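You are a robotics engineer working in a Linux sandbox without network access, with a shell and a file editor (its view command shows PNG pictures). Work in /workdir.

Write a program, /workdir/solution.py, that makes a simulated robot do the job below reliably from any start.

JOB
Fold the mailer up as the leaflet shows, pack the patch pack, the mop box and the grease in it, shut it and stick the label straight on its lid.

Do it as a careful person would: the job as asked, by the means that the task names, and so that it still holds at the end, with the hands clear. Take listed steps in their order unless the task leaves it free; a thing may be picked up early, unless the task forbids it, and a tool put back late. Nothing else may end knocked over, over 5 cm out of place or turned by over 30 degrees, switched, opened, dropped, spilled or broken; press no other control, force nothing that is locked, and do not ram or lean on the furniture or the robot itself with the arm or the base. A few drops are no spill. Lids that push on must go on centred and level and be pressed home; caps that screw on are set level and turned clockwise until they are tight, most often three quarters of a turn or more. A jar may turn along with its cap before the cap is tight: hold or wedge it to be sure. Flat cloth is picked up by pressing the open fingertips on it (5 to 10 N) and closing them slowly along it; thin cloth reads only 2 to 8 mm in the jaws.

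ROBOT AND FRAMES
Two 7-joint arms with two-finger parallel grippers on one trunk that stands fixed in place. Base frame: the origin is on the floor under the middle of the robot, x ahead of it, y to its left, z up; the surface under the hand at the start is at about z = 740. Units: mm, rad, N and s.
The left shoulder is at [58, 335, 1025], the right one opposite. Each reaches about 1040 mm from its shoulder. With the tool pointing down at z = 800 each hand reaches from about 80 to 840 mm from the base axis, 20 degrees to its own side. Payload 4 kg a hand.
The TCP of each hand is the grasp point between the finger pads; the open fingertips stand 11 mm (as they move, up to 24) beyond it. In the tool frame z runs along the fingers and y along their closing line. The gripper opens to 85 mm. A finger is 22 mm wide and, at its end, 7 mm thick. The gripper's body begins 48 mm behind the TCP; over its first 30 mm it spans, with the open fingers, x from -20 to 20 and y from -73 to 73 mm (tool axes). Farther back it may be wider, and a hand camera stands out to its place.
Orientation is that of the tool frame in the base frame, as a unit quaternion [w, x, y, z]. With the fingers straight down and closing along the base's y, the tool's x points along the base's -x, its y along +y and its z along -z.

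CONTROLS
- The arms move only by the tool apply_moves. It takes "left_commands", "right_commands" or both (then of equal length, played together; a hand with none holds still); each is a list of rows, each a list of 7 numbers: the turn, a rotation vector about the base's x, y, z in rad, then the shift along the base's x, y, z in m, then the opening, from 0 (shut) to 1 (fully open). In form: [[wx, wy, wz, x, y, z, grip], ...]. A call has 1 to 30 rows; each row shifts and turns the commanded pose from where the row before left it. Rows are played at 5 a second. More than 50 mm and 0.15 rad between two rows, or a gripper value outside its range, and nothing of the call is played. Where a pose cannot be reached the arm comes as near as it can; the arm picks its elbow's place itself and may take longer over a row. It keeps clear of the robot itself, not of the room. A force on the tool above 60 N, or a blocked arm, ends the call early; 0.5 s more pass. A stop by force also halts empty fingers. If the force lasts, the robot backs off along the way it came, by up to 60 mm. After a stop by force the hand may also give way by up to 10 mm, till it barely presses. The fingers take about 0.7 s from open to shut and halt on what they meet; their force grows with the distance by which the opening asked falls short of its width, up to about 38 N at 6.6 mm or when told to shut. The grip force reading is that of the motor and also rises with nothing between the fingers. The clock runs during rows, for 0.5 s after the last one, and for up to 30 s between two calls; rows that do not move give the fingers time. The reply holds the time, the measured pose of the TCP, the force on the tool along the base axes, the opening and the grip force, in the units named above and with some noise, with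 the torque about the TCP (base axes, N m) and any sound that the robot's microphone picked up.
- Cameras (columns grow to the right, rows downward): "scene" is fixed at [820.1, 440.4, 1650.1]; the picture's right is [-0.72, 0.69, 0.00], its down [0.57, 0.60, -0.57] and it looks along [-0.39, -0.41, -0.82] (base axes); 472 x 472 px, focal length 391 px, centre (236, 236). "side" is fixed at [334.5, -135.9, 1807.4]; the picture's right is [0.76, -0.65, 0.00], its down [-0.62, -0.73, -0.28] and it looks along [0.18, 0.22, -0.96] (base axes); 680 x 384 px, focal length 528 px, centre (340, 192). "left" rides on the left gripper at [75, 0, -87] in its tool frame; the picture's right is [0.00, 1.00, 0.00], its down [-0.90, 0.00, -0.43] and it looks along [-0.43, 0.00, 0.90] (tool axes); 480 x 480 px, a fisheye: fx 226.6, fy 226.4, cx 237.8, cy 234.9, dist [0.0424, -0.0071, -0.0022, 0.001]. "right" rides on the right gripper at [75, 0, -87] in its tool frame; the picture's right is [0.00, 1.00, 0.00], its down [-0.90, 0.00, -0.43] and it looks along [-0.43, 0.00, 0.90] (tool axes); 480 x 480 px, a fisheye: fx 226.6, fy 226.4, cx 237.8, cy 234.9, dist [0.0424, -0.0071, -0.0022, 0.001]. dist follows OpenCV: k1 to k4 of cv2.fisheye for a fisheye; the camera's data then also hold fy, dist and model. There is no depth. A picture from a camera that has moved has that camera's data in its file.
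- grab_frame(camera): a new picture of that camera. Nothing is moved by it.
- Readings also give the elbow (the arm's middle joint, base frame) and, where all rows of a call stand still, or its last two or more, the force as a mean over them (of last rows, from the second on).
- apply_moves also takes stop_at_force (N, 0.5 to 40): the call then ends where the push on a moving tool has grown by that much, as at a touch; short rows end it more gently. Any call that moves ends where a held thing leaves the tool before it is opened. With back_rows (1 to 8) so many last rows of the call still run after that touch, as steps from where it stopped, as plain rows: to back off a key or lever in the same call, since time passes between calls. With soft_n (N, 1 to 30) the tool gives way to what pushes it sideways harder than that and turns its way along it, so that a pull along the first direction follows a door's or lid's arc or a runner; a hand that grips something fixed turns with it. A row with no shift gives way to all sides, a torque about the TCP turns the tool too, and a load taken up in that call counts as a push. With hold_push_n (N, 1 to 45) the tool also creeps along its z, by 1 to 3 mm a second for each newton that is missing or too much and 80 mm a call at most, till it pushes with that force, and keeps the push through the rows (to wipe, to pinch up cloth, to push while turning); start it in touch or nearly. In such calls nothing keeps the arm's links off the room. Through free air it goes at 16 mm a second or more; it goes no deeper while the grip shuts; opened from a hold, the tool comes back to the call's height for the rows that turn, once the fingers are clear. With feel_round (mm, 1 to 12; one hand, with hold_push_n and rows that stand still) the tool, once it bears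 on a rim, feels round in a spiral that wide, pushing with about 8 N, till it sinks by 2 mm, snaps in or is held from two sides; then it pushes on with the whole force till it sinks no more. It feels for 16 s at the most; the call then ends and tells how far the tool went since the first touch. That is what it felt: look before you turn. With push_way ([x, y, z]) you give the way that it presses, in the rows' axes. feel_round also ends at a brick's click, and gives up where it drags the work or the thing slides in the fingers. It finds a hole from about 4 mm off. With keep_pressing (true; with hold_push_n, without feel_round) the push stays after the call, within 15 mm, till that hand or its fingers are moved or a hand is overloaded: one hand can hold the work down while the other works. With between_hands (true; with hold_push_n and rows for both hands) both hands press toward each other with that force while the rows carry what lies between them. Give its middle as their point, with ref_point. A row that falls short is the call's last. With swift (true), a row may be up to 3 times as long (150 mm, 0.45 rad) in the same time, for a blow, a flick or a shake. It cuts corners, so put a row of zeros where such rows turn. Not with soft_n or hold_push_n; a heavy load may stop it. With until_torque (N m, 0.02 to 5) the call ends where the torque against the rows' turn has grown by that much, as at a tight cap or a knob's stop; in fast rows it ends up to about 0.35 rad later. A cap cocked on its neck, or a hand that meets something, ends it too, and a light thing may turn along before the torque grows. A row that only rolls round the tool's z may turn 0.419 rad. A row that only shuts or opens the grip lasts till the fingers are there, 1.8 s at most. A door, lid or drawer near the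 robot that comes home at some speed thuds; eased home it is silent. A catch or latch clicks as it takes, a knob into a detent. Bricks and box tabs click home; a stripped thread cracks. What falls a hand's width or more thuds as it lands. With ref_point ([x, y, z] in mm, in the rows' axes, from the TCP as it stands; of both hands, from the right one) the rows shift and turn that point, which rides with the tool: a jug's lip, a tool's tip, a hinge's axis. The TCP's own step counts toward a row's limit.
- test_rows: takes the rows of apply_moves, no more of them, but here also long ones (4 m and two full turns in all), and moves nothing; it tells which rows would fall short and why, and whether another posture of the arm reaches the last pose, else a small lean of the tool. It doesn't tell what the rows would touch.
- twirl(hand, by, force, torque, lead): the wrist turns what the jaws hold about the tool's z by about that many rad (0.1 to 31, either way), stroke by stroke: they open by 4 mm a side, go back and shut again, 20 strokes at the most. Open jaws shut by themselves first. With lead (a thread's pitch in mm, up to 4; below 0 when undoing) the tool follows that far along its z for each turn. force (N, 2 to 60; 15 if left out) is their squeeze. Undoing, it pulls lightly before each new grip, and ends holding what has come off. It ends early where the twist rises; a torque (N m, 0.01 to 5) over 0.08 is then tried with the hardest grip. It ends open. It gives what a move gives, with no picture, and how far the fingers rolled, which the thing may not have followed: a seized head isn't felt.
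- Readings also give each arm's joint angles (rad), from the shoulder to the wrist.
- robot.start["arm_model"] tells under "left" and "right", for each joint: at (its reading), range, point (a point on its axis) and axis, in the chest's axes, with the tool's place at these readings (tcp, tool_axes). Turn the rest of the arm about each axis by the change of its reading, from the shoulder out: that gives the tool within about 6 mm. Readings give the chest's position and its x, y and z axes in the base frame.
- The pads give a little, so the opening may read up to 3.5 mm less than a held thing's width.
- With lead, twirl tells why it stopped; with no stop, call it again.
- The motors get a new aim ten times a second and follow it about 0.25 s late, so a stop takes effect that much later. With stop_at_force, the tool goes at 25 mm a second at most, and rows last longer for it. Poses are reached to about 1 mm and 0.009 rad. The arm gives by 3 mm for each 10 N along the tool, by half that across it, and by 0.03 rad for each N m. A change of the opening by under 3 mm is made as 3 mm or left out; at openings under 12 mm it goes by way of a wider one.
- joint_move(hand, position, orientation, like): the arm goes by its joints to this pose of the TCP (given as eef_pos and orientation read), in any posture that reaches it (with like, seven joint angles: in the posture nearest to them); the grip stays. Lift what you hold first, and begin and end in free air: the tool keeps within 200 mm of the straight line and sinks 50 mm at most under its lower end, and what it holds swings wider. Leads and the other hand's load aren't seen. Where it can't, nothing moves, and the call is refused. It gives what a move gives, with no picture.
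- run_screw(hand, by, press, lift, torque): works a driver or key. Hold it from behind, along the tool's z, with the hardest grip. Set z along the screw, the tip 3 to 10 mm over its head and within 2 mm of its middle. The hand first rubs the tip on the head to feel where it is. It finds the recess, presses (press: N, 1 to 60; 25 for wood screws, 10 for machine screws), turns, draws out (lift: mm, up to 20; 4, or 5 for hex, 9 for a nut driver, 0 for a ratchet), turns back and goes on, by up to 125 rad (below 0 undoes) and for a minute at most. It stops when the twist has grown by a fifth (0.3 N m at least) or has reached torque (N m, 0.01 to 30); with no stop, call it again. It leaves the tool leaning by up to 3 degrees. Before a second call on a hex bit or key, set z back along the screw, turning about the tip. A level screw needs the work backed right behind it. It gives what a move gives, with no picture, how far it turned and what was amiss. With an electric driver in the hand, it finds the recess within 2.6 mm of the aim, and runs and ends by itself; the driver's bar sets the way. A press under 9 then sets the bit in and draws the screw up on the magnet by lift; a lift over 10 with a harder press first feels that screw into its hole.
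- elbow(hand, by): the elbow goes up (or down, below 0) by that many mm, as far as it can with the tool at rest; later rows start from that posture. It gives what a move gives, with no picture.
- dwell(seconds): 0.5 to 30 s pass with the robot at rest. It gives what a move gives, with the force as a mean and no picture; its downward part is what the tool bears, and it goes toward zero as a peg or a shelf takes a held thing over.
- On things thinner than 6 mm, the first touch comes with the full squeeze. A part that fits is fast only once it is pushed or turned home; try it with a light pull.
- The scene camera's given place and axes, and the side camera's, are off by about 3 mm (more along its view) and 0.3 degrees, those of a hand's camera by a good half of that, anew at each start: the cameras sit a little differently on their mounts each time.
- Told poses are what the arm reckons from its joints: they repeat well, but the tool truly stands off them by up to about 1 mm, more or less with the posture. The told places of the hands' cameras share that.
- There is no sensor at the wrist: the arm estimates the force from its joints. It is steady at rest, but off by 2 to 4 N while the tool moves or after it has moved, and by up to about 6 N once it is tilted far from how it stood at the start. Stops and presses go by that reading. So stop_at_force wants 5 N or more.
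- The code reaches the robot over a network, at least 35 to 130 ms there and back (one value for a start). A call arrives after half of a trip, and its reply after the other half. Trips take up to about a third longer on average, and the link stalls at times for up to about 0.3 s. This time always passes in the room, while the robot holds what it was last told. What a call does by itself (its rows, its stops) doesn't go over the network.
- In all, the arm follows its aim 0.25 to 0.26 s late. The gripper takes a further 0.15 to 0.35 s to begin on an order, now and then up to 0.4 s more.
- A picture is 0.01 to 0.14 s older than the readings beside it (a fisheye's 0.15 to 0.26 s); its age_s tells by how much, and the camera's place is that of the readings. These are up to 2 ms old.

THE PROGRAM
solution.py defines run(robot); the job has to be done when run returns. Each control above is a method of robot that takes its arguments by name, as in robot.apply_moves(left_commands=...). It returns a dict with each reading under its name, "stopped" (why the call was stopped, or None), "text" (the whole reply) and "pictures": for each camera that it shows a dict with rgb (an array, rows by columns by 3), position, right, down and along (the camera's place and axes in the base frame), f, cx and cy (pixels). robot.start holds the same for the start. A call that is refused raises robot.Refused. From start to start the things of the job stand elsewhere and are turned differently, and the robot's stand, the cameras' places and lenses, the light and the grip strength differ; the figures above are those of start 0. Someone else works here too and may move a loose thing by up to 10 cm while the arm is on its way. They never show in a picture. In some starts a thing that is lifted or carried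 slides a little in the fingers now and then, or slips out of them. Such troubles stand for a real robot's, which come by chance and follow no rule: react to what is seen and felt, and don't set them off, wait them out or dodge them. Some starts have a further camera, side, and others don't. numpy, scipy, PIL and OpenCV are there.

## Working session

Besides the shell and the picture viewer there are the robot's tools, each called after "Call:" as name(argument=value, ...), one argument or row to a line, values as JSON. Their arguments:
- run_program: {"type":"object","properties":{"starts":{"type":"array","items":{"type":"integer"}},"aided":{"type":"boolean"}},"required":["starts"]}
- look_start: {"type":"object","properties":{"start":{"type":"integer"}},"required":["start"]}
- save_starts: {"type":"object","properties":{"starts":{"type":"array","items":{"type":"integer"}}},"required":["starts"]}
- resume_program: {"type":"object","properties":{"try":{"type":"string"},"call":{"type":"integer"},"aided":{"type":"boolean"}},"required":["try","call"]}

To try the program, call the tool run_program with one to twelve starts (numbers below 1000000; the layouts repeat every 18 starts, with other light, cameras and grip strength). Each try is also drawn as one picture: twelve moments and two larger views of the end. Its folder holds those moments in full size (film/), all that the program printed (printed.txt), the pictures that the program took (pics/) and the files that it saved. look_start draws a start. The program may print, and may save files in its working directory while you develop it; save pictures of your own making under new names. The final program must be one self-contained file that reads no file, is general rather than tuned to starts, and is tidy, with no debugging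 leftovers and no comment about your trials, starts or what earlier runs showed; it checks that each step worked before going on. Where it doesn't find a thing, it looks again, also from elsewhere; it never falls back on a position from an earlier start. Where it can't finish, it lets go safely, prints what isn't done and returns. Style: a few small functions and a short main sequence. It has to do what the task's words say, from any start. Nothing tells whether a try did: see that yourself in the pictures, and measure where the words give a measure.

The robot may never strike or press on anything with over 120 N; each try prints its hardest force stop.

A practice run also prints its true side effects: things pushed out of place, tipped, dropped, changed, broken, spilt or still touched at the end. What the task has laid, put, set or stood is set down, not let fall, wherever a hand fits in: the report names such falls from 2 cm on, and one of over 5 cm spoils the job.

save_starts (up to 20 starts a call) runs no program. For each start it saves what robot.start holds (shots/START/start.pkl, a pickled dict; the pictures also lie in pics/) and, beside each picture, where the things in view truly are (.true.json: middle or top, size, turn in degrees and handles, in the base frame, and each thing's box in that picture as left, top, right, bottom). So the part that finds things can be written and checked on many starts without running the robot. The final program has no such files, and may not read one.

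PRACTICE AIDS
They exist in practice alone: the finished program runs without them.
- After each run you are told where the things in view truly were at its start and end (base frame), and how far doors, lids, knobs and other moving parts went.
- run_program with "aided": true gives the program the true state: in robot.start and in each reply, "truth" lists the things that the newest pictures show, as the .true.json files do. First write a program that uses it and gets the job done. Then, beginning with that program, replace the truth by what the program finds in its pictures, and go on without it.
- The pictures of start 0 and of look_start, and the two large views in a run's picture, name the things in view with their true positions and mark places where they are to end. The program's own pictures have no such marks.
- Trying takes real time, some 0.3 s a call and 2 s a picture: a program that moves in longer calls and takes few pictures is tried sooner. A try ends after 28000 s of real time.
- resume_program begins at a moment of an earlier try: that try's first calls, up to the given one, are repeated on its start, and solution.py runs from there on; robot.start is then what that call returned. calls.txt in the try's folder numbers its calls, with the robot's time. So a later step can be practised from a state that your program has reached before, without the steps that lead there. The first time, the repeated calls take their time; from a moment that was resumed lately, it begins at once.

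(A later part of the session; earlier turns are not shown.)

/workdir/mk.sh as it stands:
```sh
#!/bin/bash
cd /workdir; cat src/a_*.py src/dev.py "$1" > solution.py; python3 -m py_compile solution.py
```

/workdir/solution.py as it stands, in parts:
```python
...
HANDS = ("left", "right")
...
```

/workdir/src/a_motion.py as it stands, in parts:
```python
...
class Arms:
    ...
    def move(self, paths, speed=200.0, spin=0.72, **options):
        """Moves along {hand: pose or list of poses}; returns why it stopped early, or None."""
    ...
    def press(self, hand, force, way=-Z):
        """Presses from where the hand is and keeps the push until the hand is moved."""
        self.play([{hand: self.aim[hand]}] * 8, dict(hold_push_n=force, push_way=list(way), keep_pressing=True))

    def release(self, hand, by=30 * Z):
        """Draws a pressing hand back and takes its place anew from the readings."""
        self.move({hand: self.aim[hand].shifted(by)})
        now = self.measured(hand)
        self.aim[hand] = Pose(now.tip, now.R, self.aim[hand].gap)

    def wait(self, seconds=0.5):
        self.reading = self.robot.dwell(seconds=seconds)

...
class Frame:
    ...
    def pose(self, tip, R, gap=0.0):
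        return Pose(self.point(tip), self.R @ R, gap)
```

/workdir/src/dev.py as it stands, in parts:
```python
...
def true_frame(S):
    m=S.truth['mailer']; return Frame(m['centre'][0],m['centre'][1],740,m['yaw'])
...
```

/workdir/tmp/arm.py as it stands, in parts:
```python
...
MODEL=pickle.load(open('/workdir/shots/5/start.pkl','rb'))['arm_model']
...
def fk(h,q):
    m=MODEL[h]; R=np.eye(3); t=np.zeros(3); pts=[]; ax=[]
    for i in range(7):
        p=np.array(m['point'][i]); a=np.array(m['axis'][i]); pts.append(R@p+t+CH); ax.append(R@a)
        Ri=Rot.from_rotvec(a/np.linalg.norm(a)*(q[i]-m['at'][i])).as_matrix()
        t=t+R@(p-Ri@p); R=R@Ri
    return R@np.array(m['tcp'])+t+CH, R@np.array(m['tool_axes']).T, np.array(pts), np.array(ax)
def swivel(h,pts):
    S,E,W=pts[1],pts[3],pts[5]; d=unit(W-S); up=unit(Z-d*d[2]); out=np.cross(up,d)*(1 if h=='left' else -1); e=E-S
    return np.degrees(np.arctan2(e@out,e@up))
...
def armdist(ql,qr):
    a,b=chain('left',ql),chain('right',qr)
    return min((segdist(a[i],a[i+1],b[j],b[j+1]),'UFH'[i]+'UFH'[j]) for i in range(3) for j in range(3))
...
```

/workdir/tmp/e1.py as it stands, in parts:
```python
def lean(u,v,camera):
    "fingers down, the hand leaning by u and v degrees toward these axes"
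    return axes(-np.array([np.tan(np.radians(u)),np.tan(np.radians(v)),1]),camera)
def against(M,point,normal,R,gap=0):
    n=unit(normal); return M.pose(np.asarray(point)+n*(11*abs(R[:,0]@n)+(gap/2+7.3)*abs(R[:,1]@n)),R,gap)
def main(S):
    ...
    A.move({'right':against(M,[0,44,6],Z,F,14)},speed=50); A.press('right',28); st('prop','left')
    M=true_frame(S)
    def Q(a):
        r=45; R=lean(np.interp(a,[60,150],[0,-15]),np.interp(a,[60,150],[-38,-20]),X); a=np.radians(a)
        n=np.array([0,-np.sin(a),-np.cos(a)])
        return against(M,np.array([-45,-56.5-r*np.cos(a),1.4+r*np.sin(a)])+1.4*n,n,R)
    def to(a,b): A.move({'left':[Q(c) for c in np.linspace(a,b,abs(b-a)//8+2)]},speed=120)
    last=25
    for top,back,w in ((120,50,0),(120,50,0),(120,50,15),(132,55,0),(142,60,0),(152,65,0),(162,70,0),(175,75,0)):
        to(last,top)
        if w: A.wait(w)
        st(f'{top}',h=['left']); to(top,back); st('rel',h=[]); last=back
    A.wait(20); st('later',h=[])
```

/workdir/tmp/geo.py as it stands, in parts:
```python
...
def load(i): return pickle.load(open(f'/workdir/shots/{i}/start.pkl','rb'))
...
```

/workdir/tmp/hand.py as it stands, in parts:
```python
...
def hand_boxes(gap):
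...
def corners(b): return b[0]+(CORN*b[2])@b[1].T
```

Call:
run_program(
  starts=[9],
  aided=true,
)

```text
start 9: the program ran to its end; ended at 112 s after 32 calls; force stops 0; side effects: order box is still touched; picture: runs/021_start9/film.png
truly, at the start (base frame, mm): mailer middle [416.0, -9.0, 741.0], turned -94.0 degrees; patch pack middle [390.0, 305.0, 749.0], turned -128.0 degrees; mailer inside top [420.0, -9.0, 743.0], turned -94.0 degrees; mop box middle [498.0, 259.0, 748.0], turned 5.0 degrees; grease middle [549.0, -260.0, 750.0], turned 65.0 degrees; label middle [421.0, -470.0, 816.0], turned -54.0 degrees; mailer right inner wall middle [404.0, -200.0, 741.0], turned to 0.0 degrees (shut 90.0, open 0.0); mailer right back ear middle [492.0, -134.0, 741.0], turned to 0.0 degrees (shut 90.0, open 0.0); mailer right wall top middle [406.0, -168.0, 741.0], turned to 0.0 degrees (shut 90.0, open 0.0); mailer right outer wall middle [408.0, -136.0, 741.0], turned to -0.0 degrees (shut 90.0, open 0.0); mailer right lid wing middle [579.0, -128.0, 741.0], turned to 0.0 degrees (shut 90.0, open 0.0); label feeder middle [464.0, -439.0, 777.0], turned -54.0 degrees; mailer right front ear middle [324.0, -123.0, 741.0], turned to -0.0 degrees (shut 90.0, open 0.0); mailer back wall middle [501.0, -14.0, 741.0], turned to -0.0 degrees (shut 90.0, open 0.0); mailer left wall top middle [426.0, 151.0, 741.0], turned to 0.0 degrees (shut 90.0, open 0.0); mailer left outer wall middle [424.0, 118.0, 741.0], turned to -0.0 degrees (shut 90.0, open 0.0)
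truly, at the end (base frame, mm): mailer middle [428.0, -7.0, 741.0], turned -95.0 degrees; patch pack middle [390.0, 305.0, 749.0], turned -128.0 degrees; mailer inside top [432.0, -7.0, 743.0], turned -95.0 degrees; mop box middle [498.0, 259.0, 748.0], turned 5.0 degrees; grease middle [549.0, -260.0, 750.0], turned 65.0 degrees; label middle [421.0, -470.0, 816.0], turned -54.0 degrees; mailer back wall middle [512.0, -14.0, 749.0], turned to 15.8 degrees (shut 90.0, open 0.0); mailer front wall middle [370.0, -1.0, 770.0], turned to 86.3 degrees (shut 90.0, open 0.0); mailer left front ear middle [366.0, 115.0, 768.0], turned to -34.5 degrees (shut 90.0, open 0.0); mailer right back ear middle [500.0, -133.0, 749.0], turned to 0.4 degrees (shut 90.0, open 0.0); mailer right outer wall middle [416.0, -133.0, 742.0], turned to 0.2 degrees (shut 90.0, open 0.0); mailer lid middle [592.0, -22.0, 772.0], turned to -0.3 degrees (shut 90.0, open 0.0); mailer left outer wall middle [439.0, 120.0, 742.0], turned to 0.2 degrees (shut 90.0, open 0.0); mailer left back ear middle [521.0, 105.0, 749.0], turned to 0.1 degrees (shut 90.0, open 0.0); mailer right front ear middle [345.0, -115.0, 768.0], turned to -34.5 degrees (shut 90.0, open 0.0); mailer right wall top middle [413.0, -166.0, 742.0], turned to -0.0 degrees (shut 90.0, open 0.0)
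truly, parts that move: mailer right inner wall turns from 90 (shut) to 0 (open) degrees: 0 at the start, 0 to 0 on the way, 0 at the end; mailer right back ear turns from 90 (shut) to 0 (open) degrees: 0 at the start, 0 to 0.5 on the way, 0.4 at the end; mailer right wall top turns from 90 (shut) to 0 (open) degrees: 0 at the start, 0 to 0 on the way, -0 at the end; mailer right outer wall turns from 90 (shut) to 0 (open) degrees: -0 at the start, -0 to 1.6 on the way, 0.2 at the end; mailer right lid wing turns from 90 (shut) to 0 (open) degrees: 0 at the start, 0 to 0.2 on the way, 0.2 at the end; mailer right front ear turns from 90 (shut) to 0 (open) degrees: -0 at the start, -49.2 to -0 on the way, -34.5 at the end; mailer back wall turns from 90 (shut) to 0 (open) degrees: -0 at the start, -0 to 48 on the way, 15.8 at the end; mailer left wall top turns from 90 (shut) to 0 (open) degrees: 0 at the start, 0 to 0 on the way, -0 at the end
[4] start: M(0,0,2) 0 t0 |  |l (-40,-135,10) d(-0,-0,0) f(2,1,1) |r (-10,109,8) d(-0,1,-4) f(3,-3,19)
[5] push: M(-0,5,2) 0 t0 |  |l (-41,-120,0) d(-1,-6,1) f(-0,-11,6) |r (-11,111,8) d(-1,3,-4) f(2,-0,17)
[6] top: M(-1,27,44) 0 t48 | F=10 B=48 lO=1 |l (-41,-53,134) d(-1,-6,4) f(-4,-12,14) |r (-11,113,8) d(-1,5,-4) f(2,2,20)
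[7] rel: M(-1,10,18) 0 t17 | F=1 B=17 lO=2 |l (-40,-140,74) d(-0,-1,-0) f(0,0,2)
   [9] stopped in row 1 (right hand): the held thing left the tool; the commanded pose is now the measured one
[10] freed: M(-1,10,18) 0 t17 | F=1 B=17 lO=1 |l (-46,-98,7) d(0,0,0) f(-0,0,1) |r (-8,108,44) d(0,0,0) f(0,2,-2)
[14] prop: M(-2,8,6) 0 t4 | F=19 B=16 lO=1 rO=2 |l (-46,-99,6) d(-0,-1,-1) f(-1,-2,-4) |r (-1,44,10) d(-1,0,-2) f(4,-3,27)
[15] 120: M(-1,2,1) -1 t0 | F=112 B=16 lO=1 rO=1 |l (-44,-41,45) d(1,-1,2) f(-1,-2,0)
[16] rel: M(-1,2,1) -1 t0 | F=56 B=16 lO=1 rO=1
[17] 120: M(-1,2,1) -1 t0 | F=112 B=16 lO=1 rO=1 |l (-44,-42,45) d(1,-2,1) f(1,-4,0)
[18] rel: M(-1,3,1) -1 t0 | F=59 B=16 lO=1 rO=1
[20] 120: M(-1,3,1) -1 t0 | F=112 B=16 lO=1 rO=1 |l (-45,-41,45) d(0,-1,1) f(-0,-2,2)
[21] rel: M(-1,3,1) -1 t0 | F=66 B=16 lO=1 rO=1
[22] 132: M(-1,3,1) -1 t0 | F=124 B=16 lO=1 rO=1 |l (-44,-33,41) d(1,-1,2) f(0,-2,3)
[23] rel: M(-1,3,1) -1 t0 | F=68 B=16 lO=1 rO=1
[24] 142: M(-1,3,1) -1 t0 | F=134 B=16 |l (-44,-26,35) d(1,-1,2) f(-1,-0,3)
[25] rel: M(-1,3,1) -1 t0 | F=72 B=16
[26] 152: M(-1,3,1) -1 t0 | F=140 B=16 lFE=-9 rFE=-9 |l (-44,-22,32) d(1,-3,5) f(0,-7,10)
[27] rel: M(-1,3,1) -1 t0 | F=76 B=16 lFE=-1 rFE=-1
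[28] 162: M(-1,3,1) -1 t0 | F=146 B=16 lFE=-22 rFE=-22 |l (-44,-20,28) d(1,-5,9) f(-2,-10,20)
[29] rel: M(-1,4,1) -1 t0 | F=81 B=16 lFE=-11 rFE=-11
[30] 175: M(-1,4,1) -1 t0 | F=154 B=16 lFE=-49 rFE=-49 |l (-44,-16,23) d(1,-4,12) f(-4,-10,26)
[31] rel: M(-1,4,1) -1 t0 | F=86 B=16 lFE=-35 rFE=-35
[32] later: M(-1,4,1) -1 t0 | F=86 B=16 lFE=-34 rFE=-34
```

```bash
cd /workdir; python3 - <<'E'
s=open('/workdir/tmp/e1.py').read()
a=s.index("    for top,back,w in")
s=s[:a]+'''    for top,back,w in ((144,60,0),(144,65,10),(144,70,20),(144,70,30),(144,75,60)):
        to(last,top)
        while w>0: A.wait(min(w,30)); w-=30
        st(f'{top}',h=['left']); to(top,back); st('rel',h=[]); last=back
    A.wait(20); st('later',h=[])
    A.release('right'); M=true_frame(S)
    RO=lean(-45,0,X)
    A.move({'left':[M.pose([-45,-100,110],lean(0,-20,X)),M.pose([-190,50,110],lean(-20,0,X)),M.pose([-165,175,40],RO),M.pose([-165,175,14],RO)],
            'right':[against(M,[0,20,110],Z,F,14),against(M,[195,0,110],Z,F,75),against(M,[195,0,30],Z,F,75),against(M,[195,0,6],Z,F,75)]})
    A.press('right',25); st('hold','left')
    def B(a):
        a=np.radians(a); n=np.array([0,np.sin(a),-np.cos(a)])
        return against(M,np.array([-118,56.5+120*np.cos(a),1.4+120*np.sin(a)])+1.4*n,n,RO)
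    def to(a,b): A.move({'left':[B(c) for c in np.linspace(a,b,abs(b-a)//8+2)]},speed=160)
    A.move({'left':B(11)},speed=60); st('under')
    last=12
    for top,back,w in ((50,50,0),(90,90,0),(125,55,0),(138,65,0),(138,70,30)):
        to(last,top)
        while w>0: A.wait(min(w,30)); w-=30
        st(f'{top}','left',h=['left']); to(top,back); st('rel',h=[]); last=back
'''
open('/workdir/tmp/e1.py','w').write(s)
E
./mk.sh tmp/e1.py
```

```text
(no output)
```

Call:
run_program(
  starts=[9],
  aided=true,
)

```text
start 9: the program ran to its end; ended at 263 s after 51 calls; force stops 0; side effects: order box right inner is still touched; picture: runs/022_start9/film.png
truly, at the start (base frame, mm): mailer middle [416.0, -9.0, 741.0], turned -94.0 degrees; patch pack middle [390.0, 305.0, 749.0], turned -128.0 degrees; mailer inside top [420.0, -9.0, 743.0], turned -94.0 degrees; mop box middle [498.0, 259.0, 748.0], turned 5.0 degrees; grease middle [549.0, -260.0, 750.0], turned 65.0 degrees; label middle [421.0, -470.0, 816.0], turned -54.0 degrees; mailer right inner wall middle [404.0, -200.0, 741.0], turned to 0.0 degrees (shut 90.0, open 0.0); mailer right back ear middle [492.0, -134.0, 741.0], turned to 0.0 degrees (shut 90.0, open 0.0); mailer right wall top middle [406.0, -168.0, 741.0], turned to 0.0 degrees (shut 90.0, open 0.0); mailer right outer wall middle [408.0, -136.0, 741.0], turned to -0.0 degrees (shut 90.0, open 0.0); mailer right lid wing middle [579.0, -128.0, 741.0], turned to 0.0 degrees (shut 90.0, open 0.0); label feeder middle [464.0, -439.0, 777.0], turned -54.0 degrees; mailer right front ear middle [324.0, -123.0, 741.0], turned to -0.0 degrees (shut 90.0, open 0.0); mailer back wall middle [501.0, -14.0, 741.0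], turned to -0.0 degrees (shut 90.0, open 0.0); mailer left wall top middle [426.0, 151.0, 741.0], turned to 0.0 degrees (shut 90.0, open 0.0); mailer left outer wall middle [424.0, 118.0, 741.0], turned to -0.0 degrees (shut 90.0, open 0.0)
truly, at the end (base frame, mm): mailer middle [429.0, -6.0, 742.0], turned -96.0 degrees; patch pack middle [390.0, 305.0, 749.0], turned -128.0 degrees; mailer inside top [433.0, -6.0, 743.0], turned -96.0 degrees; mop box middle [498.0, 259.0, 748.0], turned 5.0 degrees; grease middle [549.0, -260.0, 750.0], turned 65.0 degrees; label middle [421.0, -470.0, 816.0], turned -54.0 degrees; mailer right inner wall middle [409.0, -196.0, 741.0], turned to 0.3 degrees (shut 90.0, open 0.0); mailer right wall top middle [413.0, -165.0, 741.0], turned to -0.3 degrees (shut 90.0, open 0.0); mailer right outer wall middle [416.0, -132.0, 742.0], turned to -0.0 degrees (shut 90.0, open 0.0); mailer right front ear middle [356.0, -119.0, 769.0], turned to -1.2 degrees (shut 90.0, open 0.0); mailer left lid wing middle [605.0, 85.0, 772.0], turned to 1.0 degrees (shut 90.0, open 0.0); mailer right back ear middle [499.0, -133.0, 749.0], turned to 0.4 degrees (shut 90.0, open 0.0); mailer left back ear middle [524.0, 105.0, 749.0], turned to -0.0 degrees (shut 90.0, open 0.0); mailer left outer wall middle [442.0, 121.0, 742.0], turned to 0.0 degrees (shut 90.0, open 0.0); mailer left wall top middle [445.0, 153.0, 742.0], turned to -0.1 degrees (shut 90.0, open 0.0); mailer lid middle [593.0, -22.0, 771.0], turned to -0.6 degrees (shut 90.0, open 0.0)
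truly, parts that move: mailer right inner wall turns from 90 (shut) to 0 (open) degrees: 0 at the start, -0.3 to 5.4 on the way, 0.3 at the end; mailer right back ear turns from 90 (shut) to 0 (open) degrees: 0 at the start, 0 to 0.4 on the way, 0.4 at the end; mailer right wall top turns from 90 (shut) to 0 (open) degrees: 0 at the start, -0.4 to 5.6 on the way, -0.3 at the end; mailer right outer wall turns from 90 (shut) to 0 (open) degrees: -0 at the start, -0.2 to 2.4 on the way, -0 at the end; mailer right lid wing turns from 90 (shut) to 0 (open) degrees: 0 at the start, 0 to 0.3 on the way, 0.3 at the end; mailer right front ear turns from 90 (shut) to 0 (open) degrees: -0 at the start, -4.5 to -0 on the way, -1.2 at the end; mailer back wall turns from 90 (shut) to 0 (open) degrees: -0 at the start, -0 to 47.8 on the way, 15.4 at the end; mailer left wall top turns from 90 (shut) to 0 (open) degrees: 0 at the start, -0.1 to 0 on the way, -0.1 at the end
,2) 0 t0 |  |l (-41,-135,10) d(-1,-0,0) f(0,-1,0) |r (-10,109,8) d(-0,1,-4) f(4,-1,19)
[5] push: M(-1,5,2) 0 t0 |  |l (-41,-120,0) d(-1,-6,1) f(-1,-10,7) |r (-11,112,8) d(-1,4,-4) f(3,1,18)
[6] top: M(-1,26,44) 0 t48 | F=11 B=48 lO=1 |l (-41,-52,134) d(-1,-6,4) f(-4,-13,13) |r (-11,113,8) d(-1,5,-4) f(2,2,19)
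[7] rel: M(-1,10,18) 0 t17 | F=1 B=17 lO=2 |l (-40,-140,74) d(-0,-0,-0) f(-0,-0,1)
   [9] stopped in row 1 (right hand): the held thing left the tool; the commanded pose is now the measured one
[10] freed: M(-1,10,18) 0 t17 | F=1 B=17 lO=1 |l (-45,-98,7) d(0,0,0) f(1,0,-1) |r (-10,108,42) d(0,0,0) f(0,2,-1)
[14] prop: M(-2,9,3) 0 t2 | F=25 B=16 lO=1 rO=1 |l (-46,-99,7) d(-1,-1,-0) f(-2,-2,-4) |r (-0,45,8) d(-0,1,-3) f(3,-2,26)
[15] 144: M(-1,2,1) -1 t0 | F=136 B=16 lFE=-3 rFE=-3 |l (-44,-25,36) d(1,-1,3) f(0,-3,6)
[16] rel: M(-1,2,1) -1 t0 | F=70 B=16 lFE=-1 rFE=-1
[18] 144: M(-2,2,1) -1 t0 | F=137 B=16 lFE=-4 rFE=-4 |l (-45,-25,34) d(0,-1,2) f(-1,-3,5)
[19] rel: M(-2,2,1) -1 t0 | F=81 B=16 lFE=-1 rFE=-1
[21] 144: M(-2,3,1) -2 t0 | F=136 B=16 lFE=-4 rFE=-4 |l (-45,-25,34) d(-0,-1,2) f(0,-3,4)
[22] rel: M(-2,3,1) -2 t0 | F=81 B=16 lFE=-1 rFE=-1
[24] 144: M(-2,4,1) -2 t0 | F=136 B=16 lFE=-3 rFE=-3 |l (-45,-25,34) d(-0,-1,2) f(-1,-3,3)
[25] rel: M(-2,4,1) -2 t0 | F=81 B=16 lFE=-1 rFE=-1
[28] 144: M(-3,4,1) -2 t0 | F=135 B=16 lFE=-2 rFE=-2 |l (-46,-24,34) d(-1,-1,2) f(1,-2,4)
[29] rel: M(-3,4,1) -2 t0 | F=81 B=16 lFE=-1 rFE=-1
[30] later: M(-3,4,1) -2 t0 | F=81 B=16 lFE=-1 rFE=-1
   [32] the right upper arm leant on something, up to 18 N
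   [33] the right upper arm leant on something, up to 12 N
[34] hold: M(0,-1,2) 0 t0 | rFE=-1 |l (-166,174,14) d(-1,-1,0) f(-0,1,3) |r (195,-1,8) d(0,-1,-4) f(-1,-1,25)
[35] under: M(0,-1,6) 0 t2 | B=17 lW=2 rFE=-1 rO=2 |l (-118,175,14) d(0,-1,0) f(-0,2,2) |r (195,-1,8) d(0,-1,-4) f(-1,-1,25)
[37] 50: M(3,-2,36) 0 t13 | lW=3 rFE=-1 rO=2 rT=6 rI=5 |l (-118,142,86) d(-0,-1,0) f(-1,0,3)
[38] rel: M(3,-2,36) 0 t13 | lW=3 rFE=-1 rO=2 rT=6 rI=5
[40] 90: M(0,-1,2) 0 t0 | lW=1 rFE=-1 |l (-118,65,122) d(-0,-0,1) f(1,1,4)
[41] rel: M(0,-1,2) 0 t0 | lW=1 rFE=-1
[43] 125: M(0,-1,2) 0 t0 | lFE=-1 rFE=-1 |l (-118,-3,107) d(-0,-1,0) f(1,1,2)
[44] rel: M(0,-1,2) 0 t0 | B=15 lid=-1 lW=1 rFE=-1
[46] 138: M(0,-1,2) 0 t0 | lFE=-1 rFE=-1 |l (-119,-26,91) d(-1,-1,1) f(1,-0,3)
[47] rel: M(0,-1,2) 0 t0 | lid=-1 lW=1 rFE=-1
[50] 138: M(0,-1,2) 0 t0 | lFE=-1 rFE=-1 |l (-118,-26,91) d(0,-1,1) f(0,-0,2)
[51] rel: M(0,-1,2) 0 t0 | lid=-1 lW=1 rFE=-1
```

```bash
cd /workdir; python3 tmp/arm.py runs/022_start9 1 4 14 31 32 33 37 40 46; python3 - <<'E'
import pickle
for n,name,r in pickle.load(open('/workdir/runs/022_start9/log.pkl','rb')):
    if n in (31,32,33,40): print(n,r['right_elbow'],r['right_eef_pos'],r['left_elbow'])
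import cv2,numpy as np
ims=[cv2.imread(f'/workdir/shots/{i}/pics/000_scene.png') for i in (0,2,7,9,13,16)]
ims=[cv2.resize(m,(420,420)) for m in ims]
cv2.imwrite('/workdir/tmp/a.png',np.vstack([np.hstack(ims[:3]),np.hstack(ims[3:])]))
E
```

```text
  1 [ 0.5   0.46 -0.55  2.02  0.36  0.75  1.94] sw  15 d 398 Ey  246 | [-0.1   0.82 -0.73  1.68  0.09  0.53  1.05] sw  30 d 494 Ey -367 |  259HH
 31 [ 0.56  0.87 -0.91  2.38  1.79  1.19 -1.2 ] sw  38 d 286 Ey  168 | [-0.07  0.87 -0.67  1.95  0.14  0.21  1.02] sw  29 d 419 Ey -360 |  207HH
 32 [-0.59  1.67 -1.58  1.27  0.97  1.16  1.15] sw  94 d 591 Ey  573 | [-0.63  0.9  -0.76  2.22  0.24  0.19  1.33] sw  34 d 338 Ey -528 |  524HH
 33 [-0.59  1.67 -1.58  1.28  0.97  1.16  1.15] sw  94 d 590 Ey  574 | [-0.62  0.91 -0.74  2.22  0.24  0.17  1.33] sw  33 d 338 Ey -527 |  523HH
31 [377.9, -360.0, 1298.8] [459.2, -24.2, 783.4] [332.9, 167.8, 1301.0]
32 [321.0, -528.1, 1288.9] [408.4, -207.4, 764.4] [402.1, 573.0, 989.0]
33 [325.1, -526.9, 1285.0] [408.3, -206.9, 759.7] [402.0, 574.0, 990.1]
```

View /workdir/tmp/a.png

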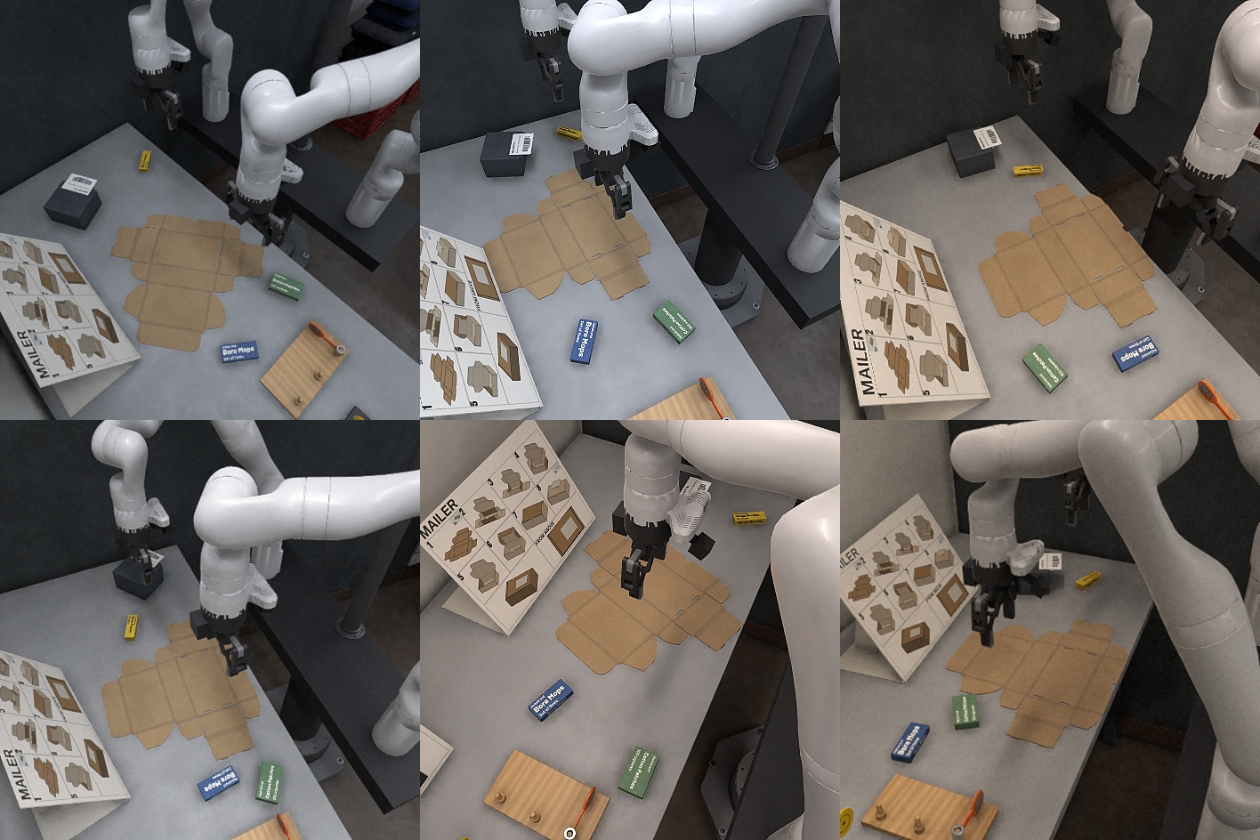

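```bash
cd /workdir; cat > tmp/fake.py <<'E'
"dry run: a robot with arms but no physics"
import sys,json,glob; sys.path.insert(0,'/workdir/tmp')
from arm import *
RANGE=np.array(MODEL['left']['range'])
def track(h,q,tcp,R,prev):
    for s in (.25,.5,.75,1):
        p=prev[0]+s*(tcp-prev[0]); Rs=Rot.from_rotvec(s*Rot.from_matrix(R@prev[1].T).as_rotvec()).as_matrix()@prev[1]
        for _ in range(25):
            a,b,pts,ax=fk(h,q); e=np.r_[(p-a)/1000,.3*Rot.from_matrix(Rs@b.T).as_rotvec()]
            if np.abs(e).max()<1e-4: break
            J=np.vstack([np.cross(ax,a-pts).T/1000,.3*ax.T]); free=np.ones(7)
            for _ in range(3):
                Jf=J*free; dq=Jf.T@np.linalg.solve(Jf@Jf.T+1e-5*np.eye(6),e); dq*=min(1,.2/(np.abs(dq).max()+1e-9))
                bad=(q+dq<RANGE[:,0])|(q+dq>RANGE[:,1])
                if not bad.any(): break
                free[bad]=0
            q=np.clip(q+dq,RANGE[:,0],RANGE[:,1])
    return q,np.abs(e).max()*1000
def boxdist(hl,hr):
    P=[]
    for tcp,R,gap in (hl,hr):
        g=np.array([[i,j,k] for i in(-1,0,1) for j in(-1,0,1) for k in(-1,0,1)])
        P.append([(tcp+R@c,R@r,hf,tcp+(c+(g*hf)@r.T)@R.T) for n,(c,r,hf) in hand_boxes(gap).items() if n!='wrist'])
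    best=1e9
    for a,b in ((0,1),(1,0)):
        pts=np.vstack([x[3] for x in P[a]])
        for c,r,hf,_ in P[b]: best=min(best,np.linalg.norm(np.maximum(np.abs((pts-c)@r)-hf,0),axis=1).min())
    return best
class Fake:
    class Refused(Exception): pass
    def __init__(s,start,mailer=None,quiet=False):
        d=pickle.load(open(f'/workdir/shots/{start}/start.pkl','rb')); s.n=0; s.quiet=quiet
        s.q={h:np.array(d[h+'_joint angles']) for h in HANDS}; s.gap={h:85. for h in HANDS}
        s.cmd={h:fk(h,s.q[h])[:2] for h in HANDS}; T={}
        for f in glob.glob(f'/workdir/shots/{start}/pics/*.true.json'):
            for t in json.load(open(f))['things']: T[t['name']]=t
        if mailer: T['mailer'].update(centre=[*mailer[:2],741],yaw=mailer[2])
        s.T=list(T.values()); s.start=dict(d,**s.read()); s.pics=d['pictures']; s.hist=[]
    def read(s,text=''):
        r={'stopped':None,'text':'time'+text,'truth':s.T,'time':0}
        for h in HANDS:
            p,R,pts,_=fk(h,s.q[h]); x,y,z,w=Rot.from_matrix(R).as_quat()
            r.update({h+'_eef_pos':p,h+'_orientation':[w,x,y,z],h+'_opening':s.gap[h],h+'_force':[0,0,0],h+'_joint angles':s.q[h].copy(),h+'_elbow':pts[3],h+'_grasp_force':0})
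        return r
    def apply_moves(s,**kw):
        s.n+=1; rows={h:kw[h+'_commands'] for h in HANDS if h+'_commands' in kw}; W={}
        def worst(k,v):
            if k not in W or v<W[k]: W[k]=v
        for i in range(len(next(iter(rows.values())))):
            for h,r in rows.items():
                r=r[i]; p,R=s.cmd[h]; assert np.linalg.norm(r[:3])<=.1501 and np.linalg.norm(r[3:6])<=.0501
                s.cmd[h]=(p+1000*np.array(r[3:6]),Rot.from_rotvec(r[:3]).as_matrix()@R); s.gap[h]=85*r[6]
                old=s.q[h]; s.q[h],err=track(h,old,*s.cmd[h],(p,R)); q=s.q[h]; pts=fk(h,q)[2]
                worst(h[0]+'SHORT',-err); m=np.minimum(q-RANGE[:,0],RANGE[:,1]-q); worst(h[0]+'lim',(round(m.min(),2),int(m.argmin())+1)); worst(h[0]+'jump',-np.abs(q-old).max())
                worst(h[0]+'j6',abs(q[5])); worst(h[0]+'Ez',pts[3][2])
                if h=='right': worst('wall',min(pts[3][1],pts[5][1]))
                worst(h[0]+'low',min((s.cmd[h][0]+corners(b)@s.cmd[h][1].T)[:,2].min() for n,b in hand_boxes(s.gap[h]).items() if n[:3] not in('pad','hee'))-740)
            worst('arms',armdist(s.q['left'],s.q['right'])[0])
            if W['arms']<260: worst('hands',boxdist(*[(*s.cmd[h],s.gap[h]) for h in HANDS]))
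            s.hist.append((s.n,{h:(*s.cmd[h],s.gap[h]) for h in HANDS}))
        out=[]
        for k,v in W.items():
            bad={'SHORT':lambda:v<-1,'lim':lambda:v[0]<.15,'jump':lambda:v<-.45,'j6':lambda:v<.15,'Ez':lambda:v<1000,'low':lambda:v<6}.get(k[1:]) or {'wall':lambda:v<-400,'arms':lambda:v<150,'hands':lambda:v<25}[k]
            if bad(): out.append(f'{k}={v if k[1:]=="lim" else round(float(v),2)}')
        if out or not s.quiet: print(f'  <{s.n}>',' | '.join(f"{h[0]} {np.round(s.q[h],1)} sw{swivel(h,fk(h,s.q[h])[2]):.0f}" for h in rows),*out)
        return s.read()
    def joint_move(s,hand,position,orientation,like):
        s.n+=1; w,x,y,z=orientation; R=Rot.from_quat([x,y,z,w]).as_matrix(); p=np.array(position,float)
        s.q[hand],err=track(hand,np.array(like,float),p,R,fk(hand,like)[:2]); s.cmd[hand]=(p,R); return s.read()
    def dwell(s,seconds): s.n+=1; return s.read()
    def grab_frame(s,camera): s.n+=1; return {'pictures':s.pics,'truth':s.T,'text':'time'}
if __name__=='__main__':
    import os; src=open('/workdir/solution.py').read(); os.chdir('/workdir/tmp'); G={}; exec(src,G)
    G['state']=lambda *a,**k:print('--',a[1]) if '-q' not in sys.argv else None
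    a=[x for x in sys.argv[1:] if x!='-q']
    F=Fake(int(a[0]),[float(x) for x in a[1:4]] or None,'-q' in sys.argv); G['run'](F); pickle.dump(F.hist,open('hist.pkl','wb'))
E
time python3 tmp/fake.py 9 | grep -v '^--' | cut -c1-200 | awk 'NR<=16 || /<3[0-9]>/'; python3 tmp/arm.py runs/022_start9 1 6 8 15 16 31 32 40 | cut -c1-170
```

```text
  <1> l [ 0.5  0.5 -0.5  2.   0.3  0.7  2. ] sw15 | r [-0.1  0.8 -0.7  1.7  0.1  0.5  1. ] sw31 wall=-420.47
  <2> l [ 0.6  0.6 -0.4  2.1  0.5  0.5  1.8] sw14 | r [-0.1  1.  -0.7  1.7  0.2  0.3  1.1] sw32
  <3> r [-0.1  1.  -0.7  1.7  0.2  0.3  1.1] sw32
  <4> l [ 0.6  0.7 -0.4  2.1  0.5  0.5  1.8] sw14
  <5> l [ 0.4  0.5 -0.6  1.8  0.3  0.9  2.1] sw17
  <6> l [ 0.5  0.5 -0.5  2.1  0.4  0.7  1.9] sw15
  <7> l [ 2.   1.   0.9  2.4  0.2 -0.2 -0. ] sw-38 llim=(np.float64(0.06), 4) lj6=0.03
  <8> r [-0.1  0.9 -0.7  1.7  0.1  0.4  1.1] sw31
  <9> r [-0.1  0.8 -0.7  1.9  0.1  0.3  1. ] sw30
  <10> r [-0.1  0.9 -0.7  1.9  0.1  0.2  1. ] sw30
  <11> r [-0.1  0.9 -0.7  1.9  0.1  0.2  1. ] sw30
  <12> l [ 1.1  0.6  0.4  2.3  0.8 -0.2  0.1] sw-12 llim=(np.float64(0.09), 4) lj6=0.15
  <13> l [ 2.   0.9  0.9  2.4  0.3 -0.1  0. ] sw-37 llim=(np.float64(0.1), 4) lj6=0.15
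  <14> l [ 1.   0.6  0.4  2.3  0.8 -0.2  0.1] sw-12 llim=(np.float64(0.1), 4) lj6=0.15
  <16> l [ 1.9  0.8  0.9  2.4  0.3 -0.2  0.1] sw-36 llim=(np.float64(0.1), 4)
  <17> l [ 1.   0.6  0.4  2.3  0.8 -0.2  0.1] sw-12 llim=(np.float64(0.1), 4)
  <30> r [-0.6  0.9 -0.8  2.2  0.2  0.2  1.4] sw34 wall=-530.91
  <31> l [-0.2  1.1 -0.4  1.4 -0.6  0.8  2.1] sw20
  <32> l [-0.2  0.9 -0.4  1.6 -0.6  0.9  2.1] sw19
  <33> l [-0.2  0.9 -0.4  1.6 -0.6  0.9  2.1] sw19
  <34> l [-0.3  0.7 -0.5  1.8 -0.7  0.8  2.2] sw19
  <35> l [-0.3  0.7 -0.5  1.8 -0.7  0.8  2.2] sw19
  <36> l [-0.4  0.7 -0.5  2.1 -0.8  0.6  2.3] sw21
  <37> l [-0.3  0.9 -0.4  1.6 -0.6  0.9  2.1] sw19
  <38> l [-0.5  0.7 -0.6  2.1 -0.8  0.6  2.4] sw23
  <39> l [-0.3  0.8 -0.4  1.7 -0.7  0.9  2.1] sw19
  1 [ 0.5   0.46 -0.55  2.02  0.36  0.75  1.94] sw  15 d 398 Ey  246 | [-0.1   0.82 -0.73  1.68  0.09  0.53  1.05] sw  30 d 494 Ey -367 |  259HH
  6 [ 0.36  0.53 -0.58  1.77  0.35  0.96  2.13] sw  18 d 470 Ey  262 | [-0.06  1.   -0.66  1.72  0.15  0.32  1.09] sw  32 d 484 Ey -359 |  219HH
  8 [ 0.78  1.02 -0.83  2.4   1.81  1.33 -1.43] sw  40 d 282 Ey   87 | [-0.06  0.99 -0.65  1.73  0.15  0.32  1.09] sw  32 d 482 Ey -358 |  294HH
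 15 [ 0.07  0.83 -0.96  2.27  1.85  0.7  -0.75] sw  38 d 321 Ey  316 | [-0.07  0.91 -0.66  1.95  0.15  0.17  1.04] sw  30 d 418 Ey -359 |  166HH
 16 [ 0.7   0.91 -0.86  2.38  1.76  1.28 -1.3 ] sw  38 d 287 Ey  124 | [-0.07  0.91 -0.66  1.95  0.15  0.17  1.04] sw  30 d 418 Ey -359 |  220HH
 31 [ 0.56  0.87 -0.91  2.38  1.79  1.19 -1.2 ] sw  38 d 286 Ey  168 | [-0.07  0.87 -0.67  1.95  0.14  0.21  1.02] sw  29 d 419 Ey -360 |  207HH
 32 [-0.59  1.67 -1.58  1.27  0.97  1.16  1.15] sw  94 d 591 Ey  573 | [-0.63  0.9  -0.76  2.22  0.24  0.19  1.33] sw  34 d 338 Ey -528 |  524HH
real	0m1.916s
user	0m1.896s
sys	0m0.092s
```

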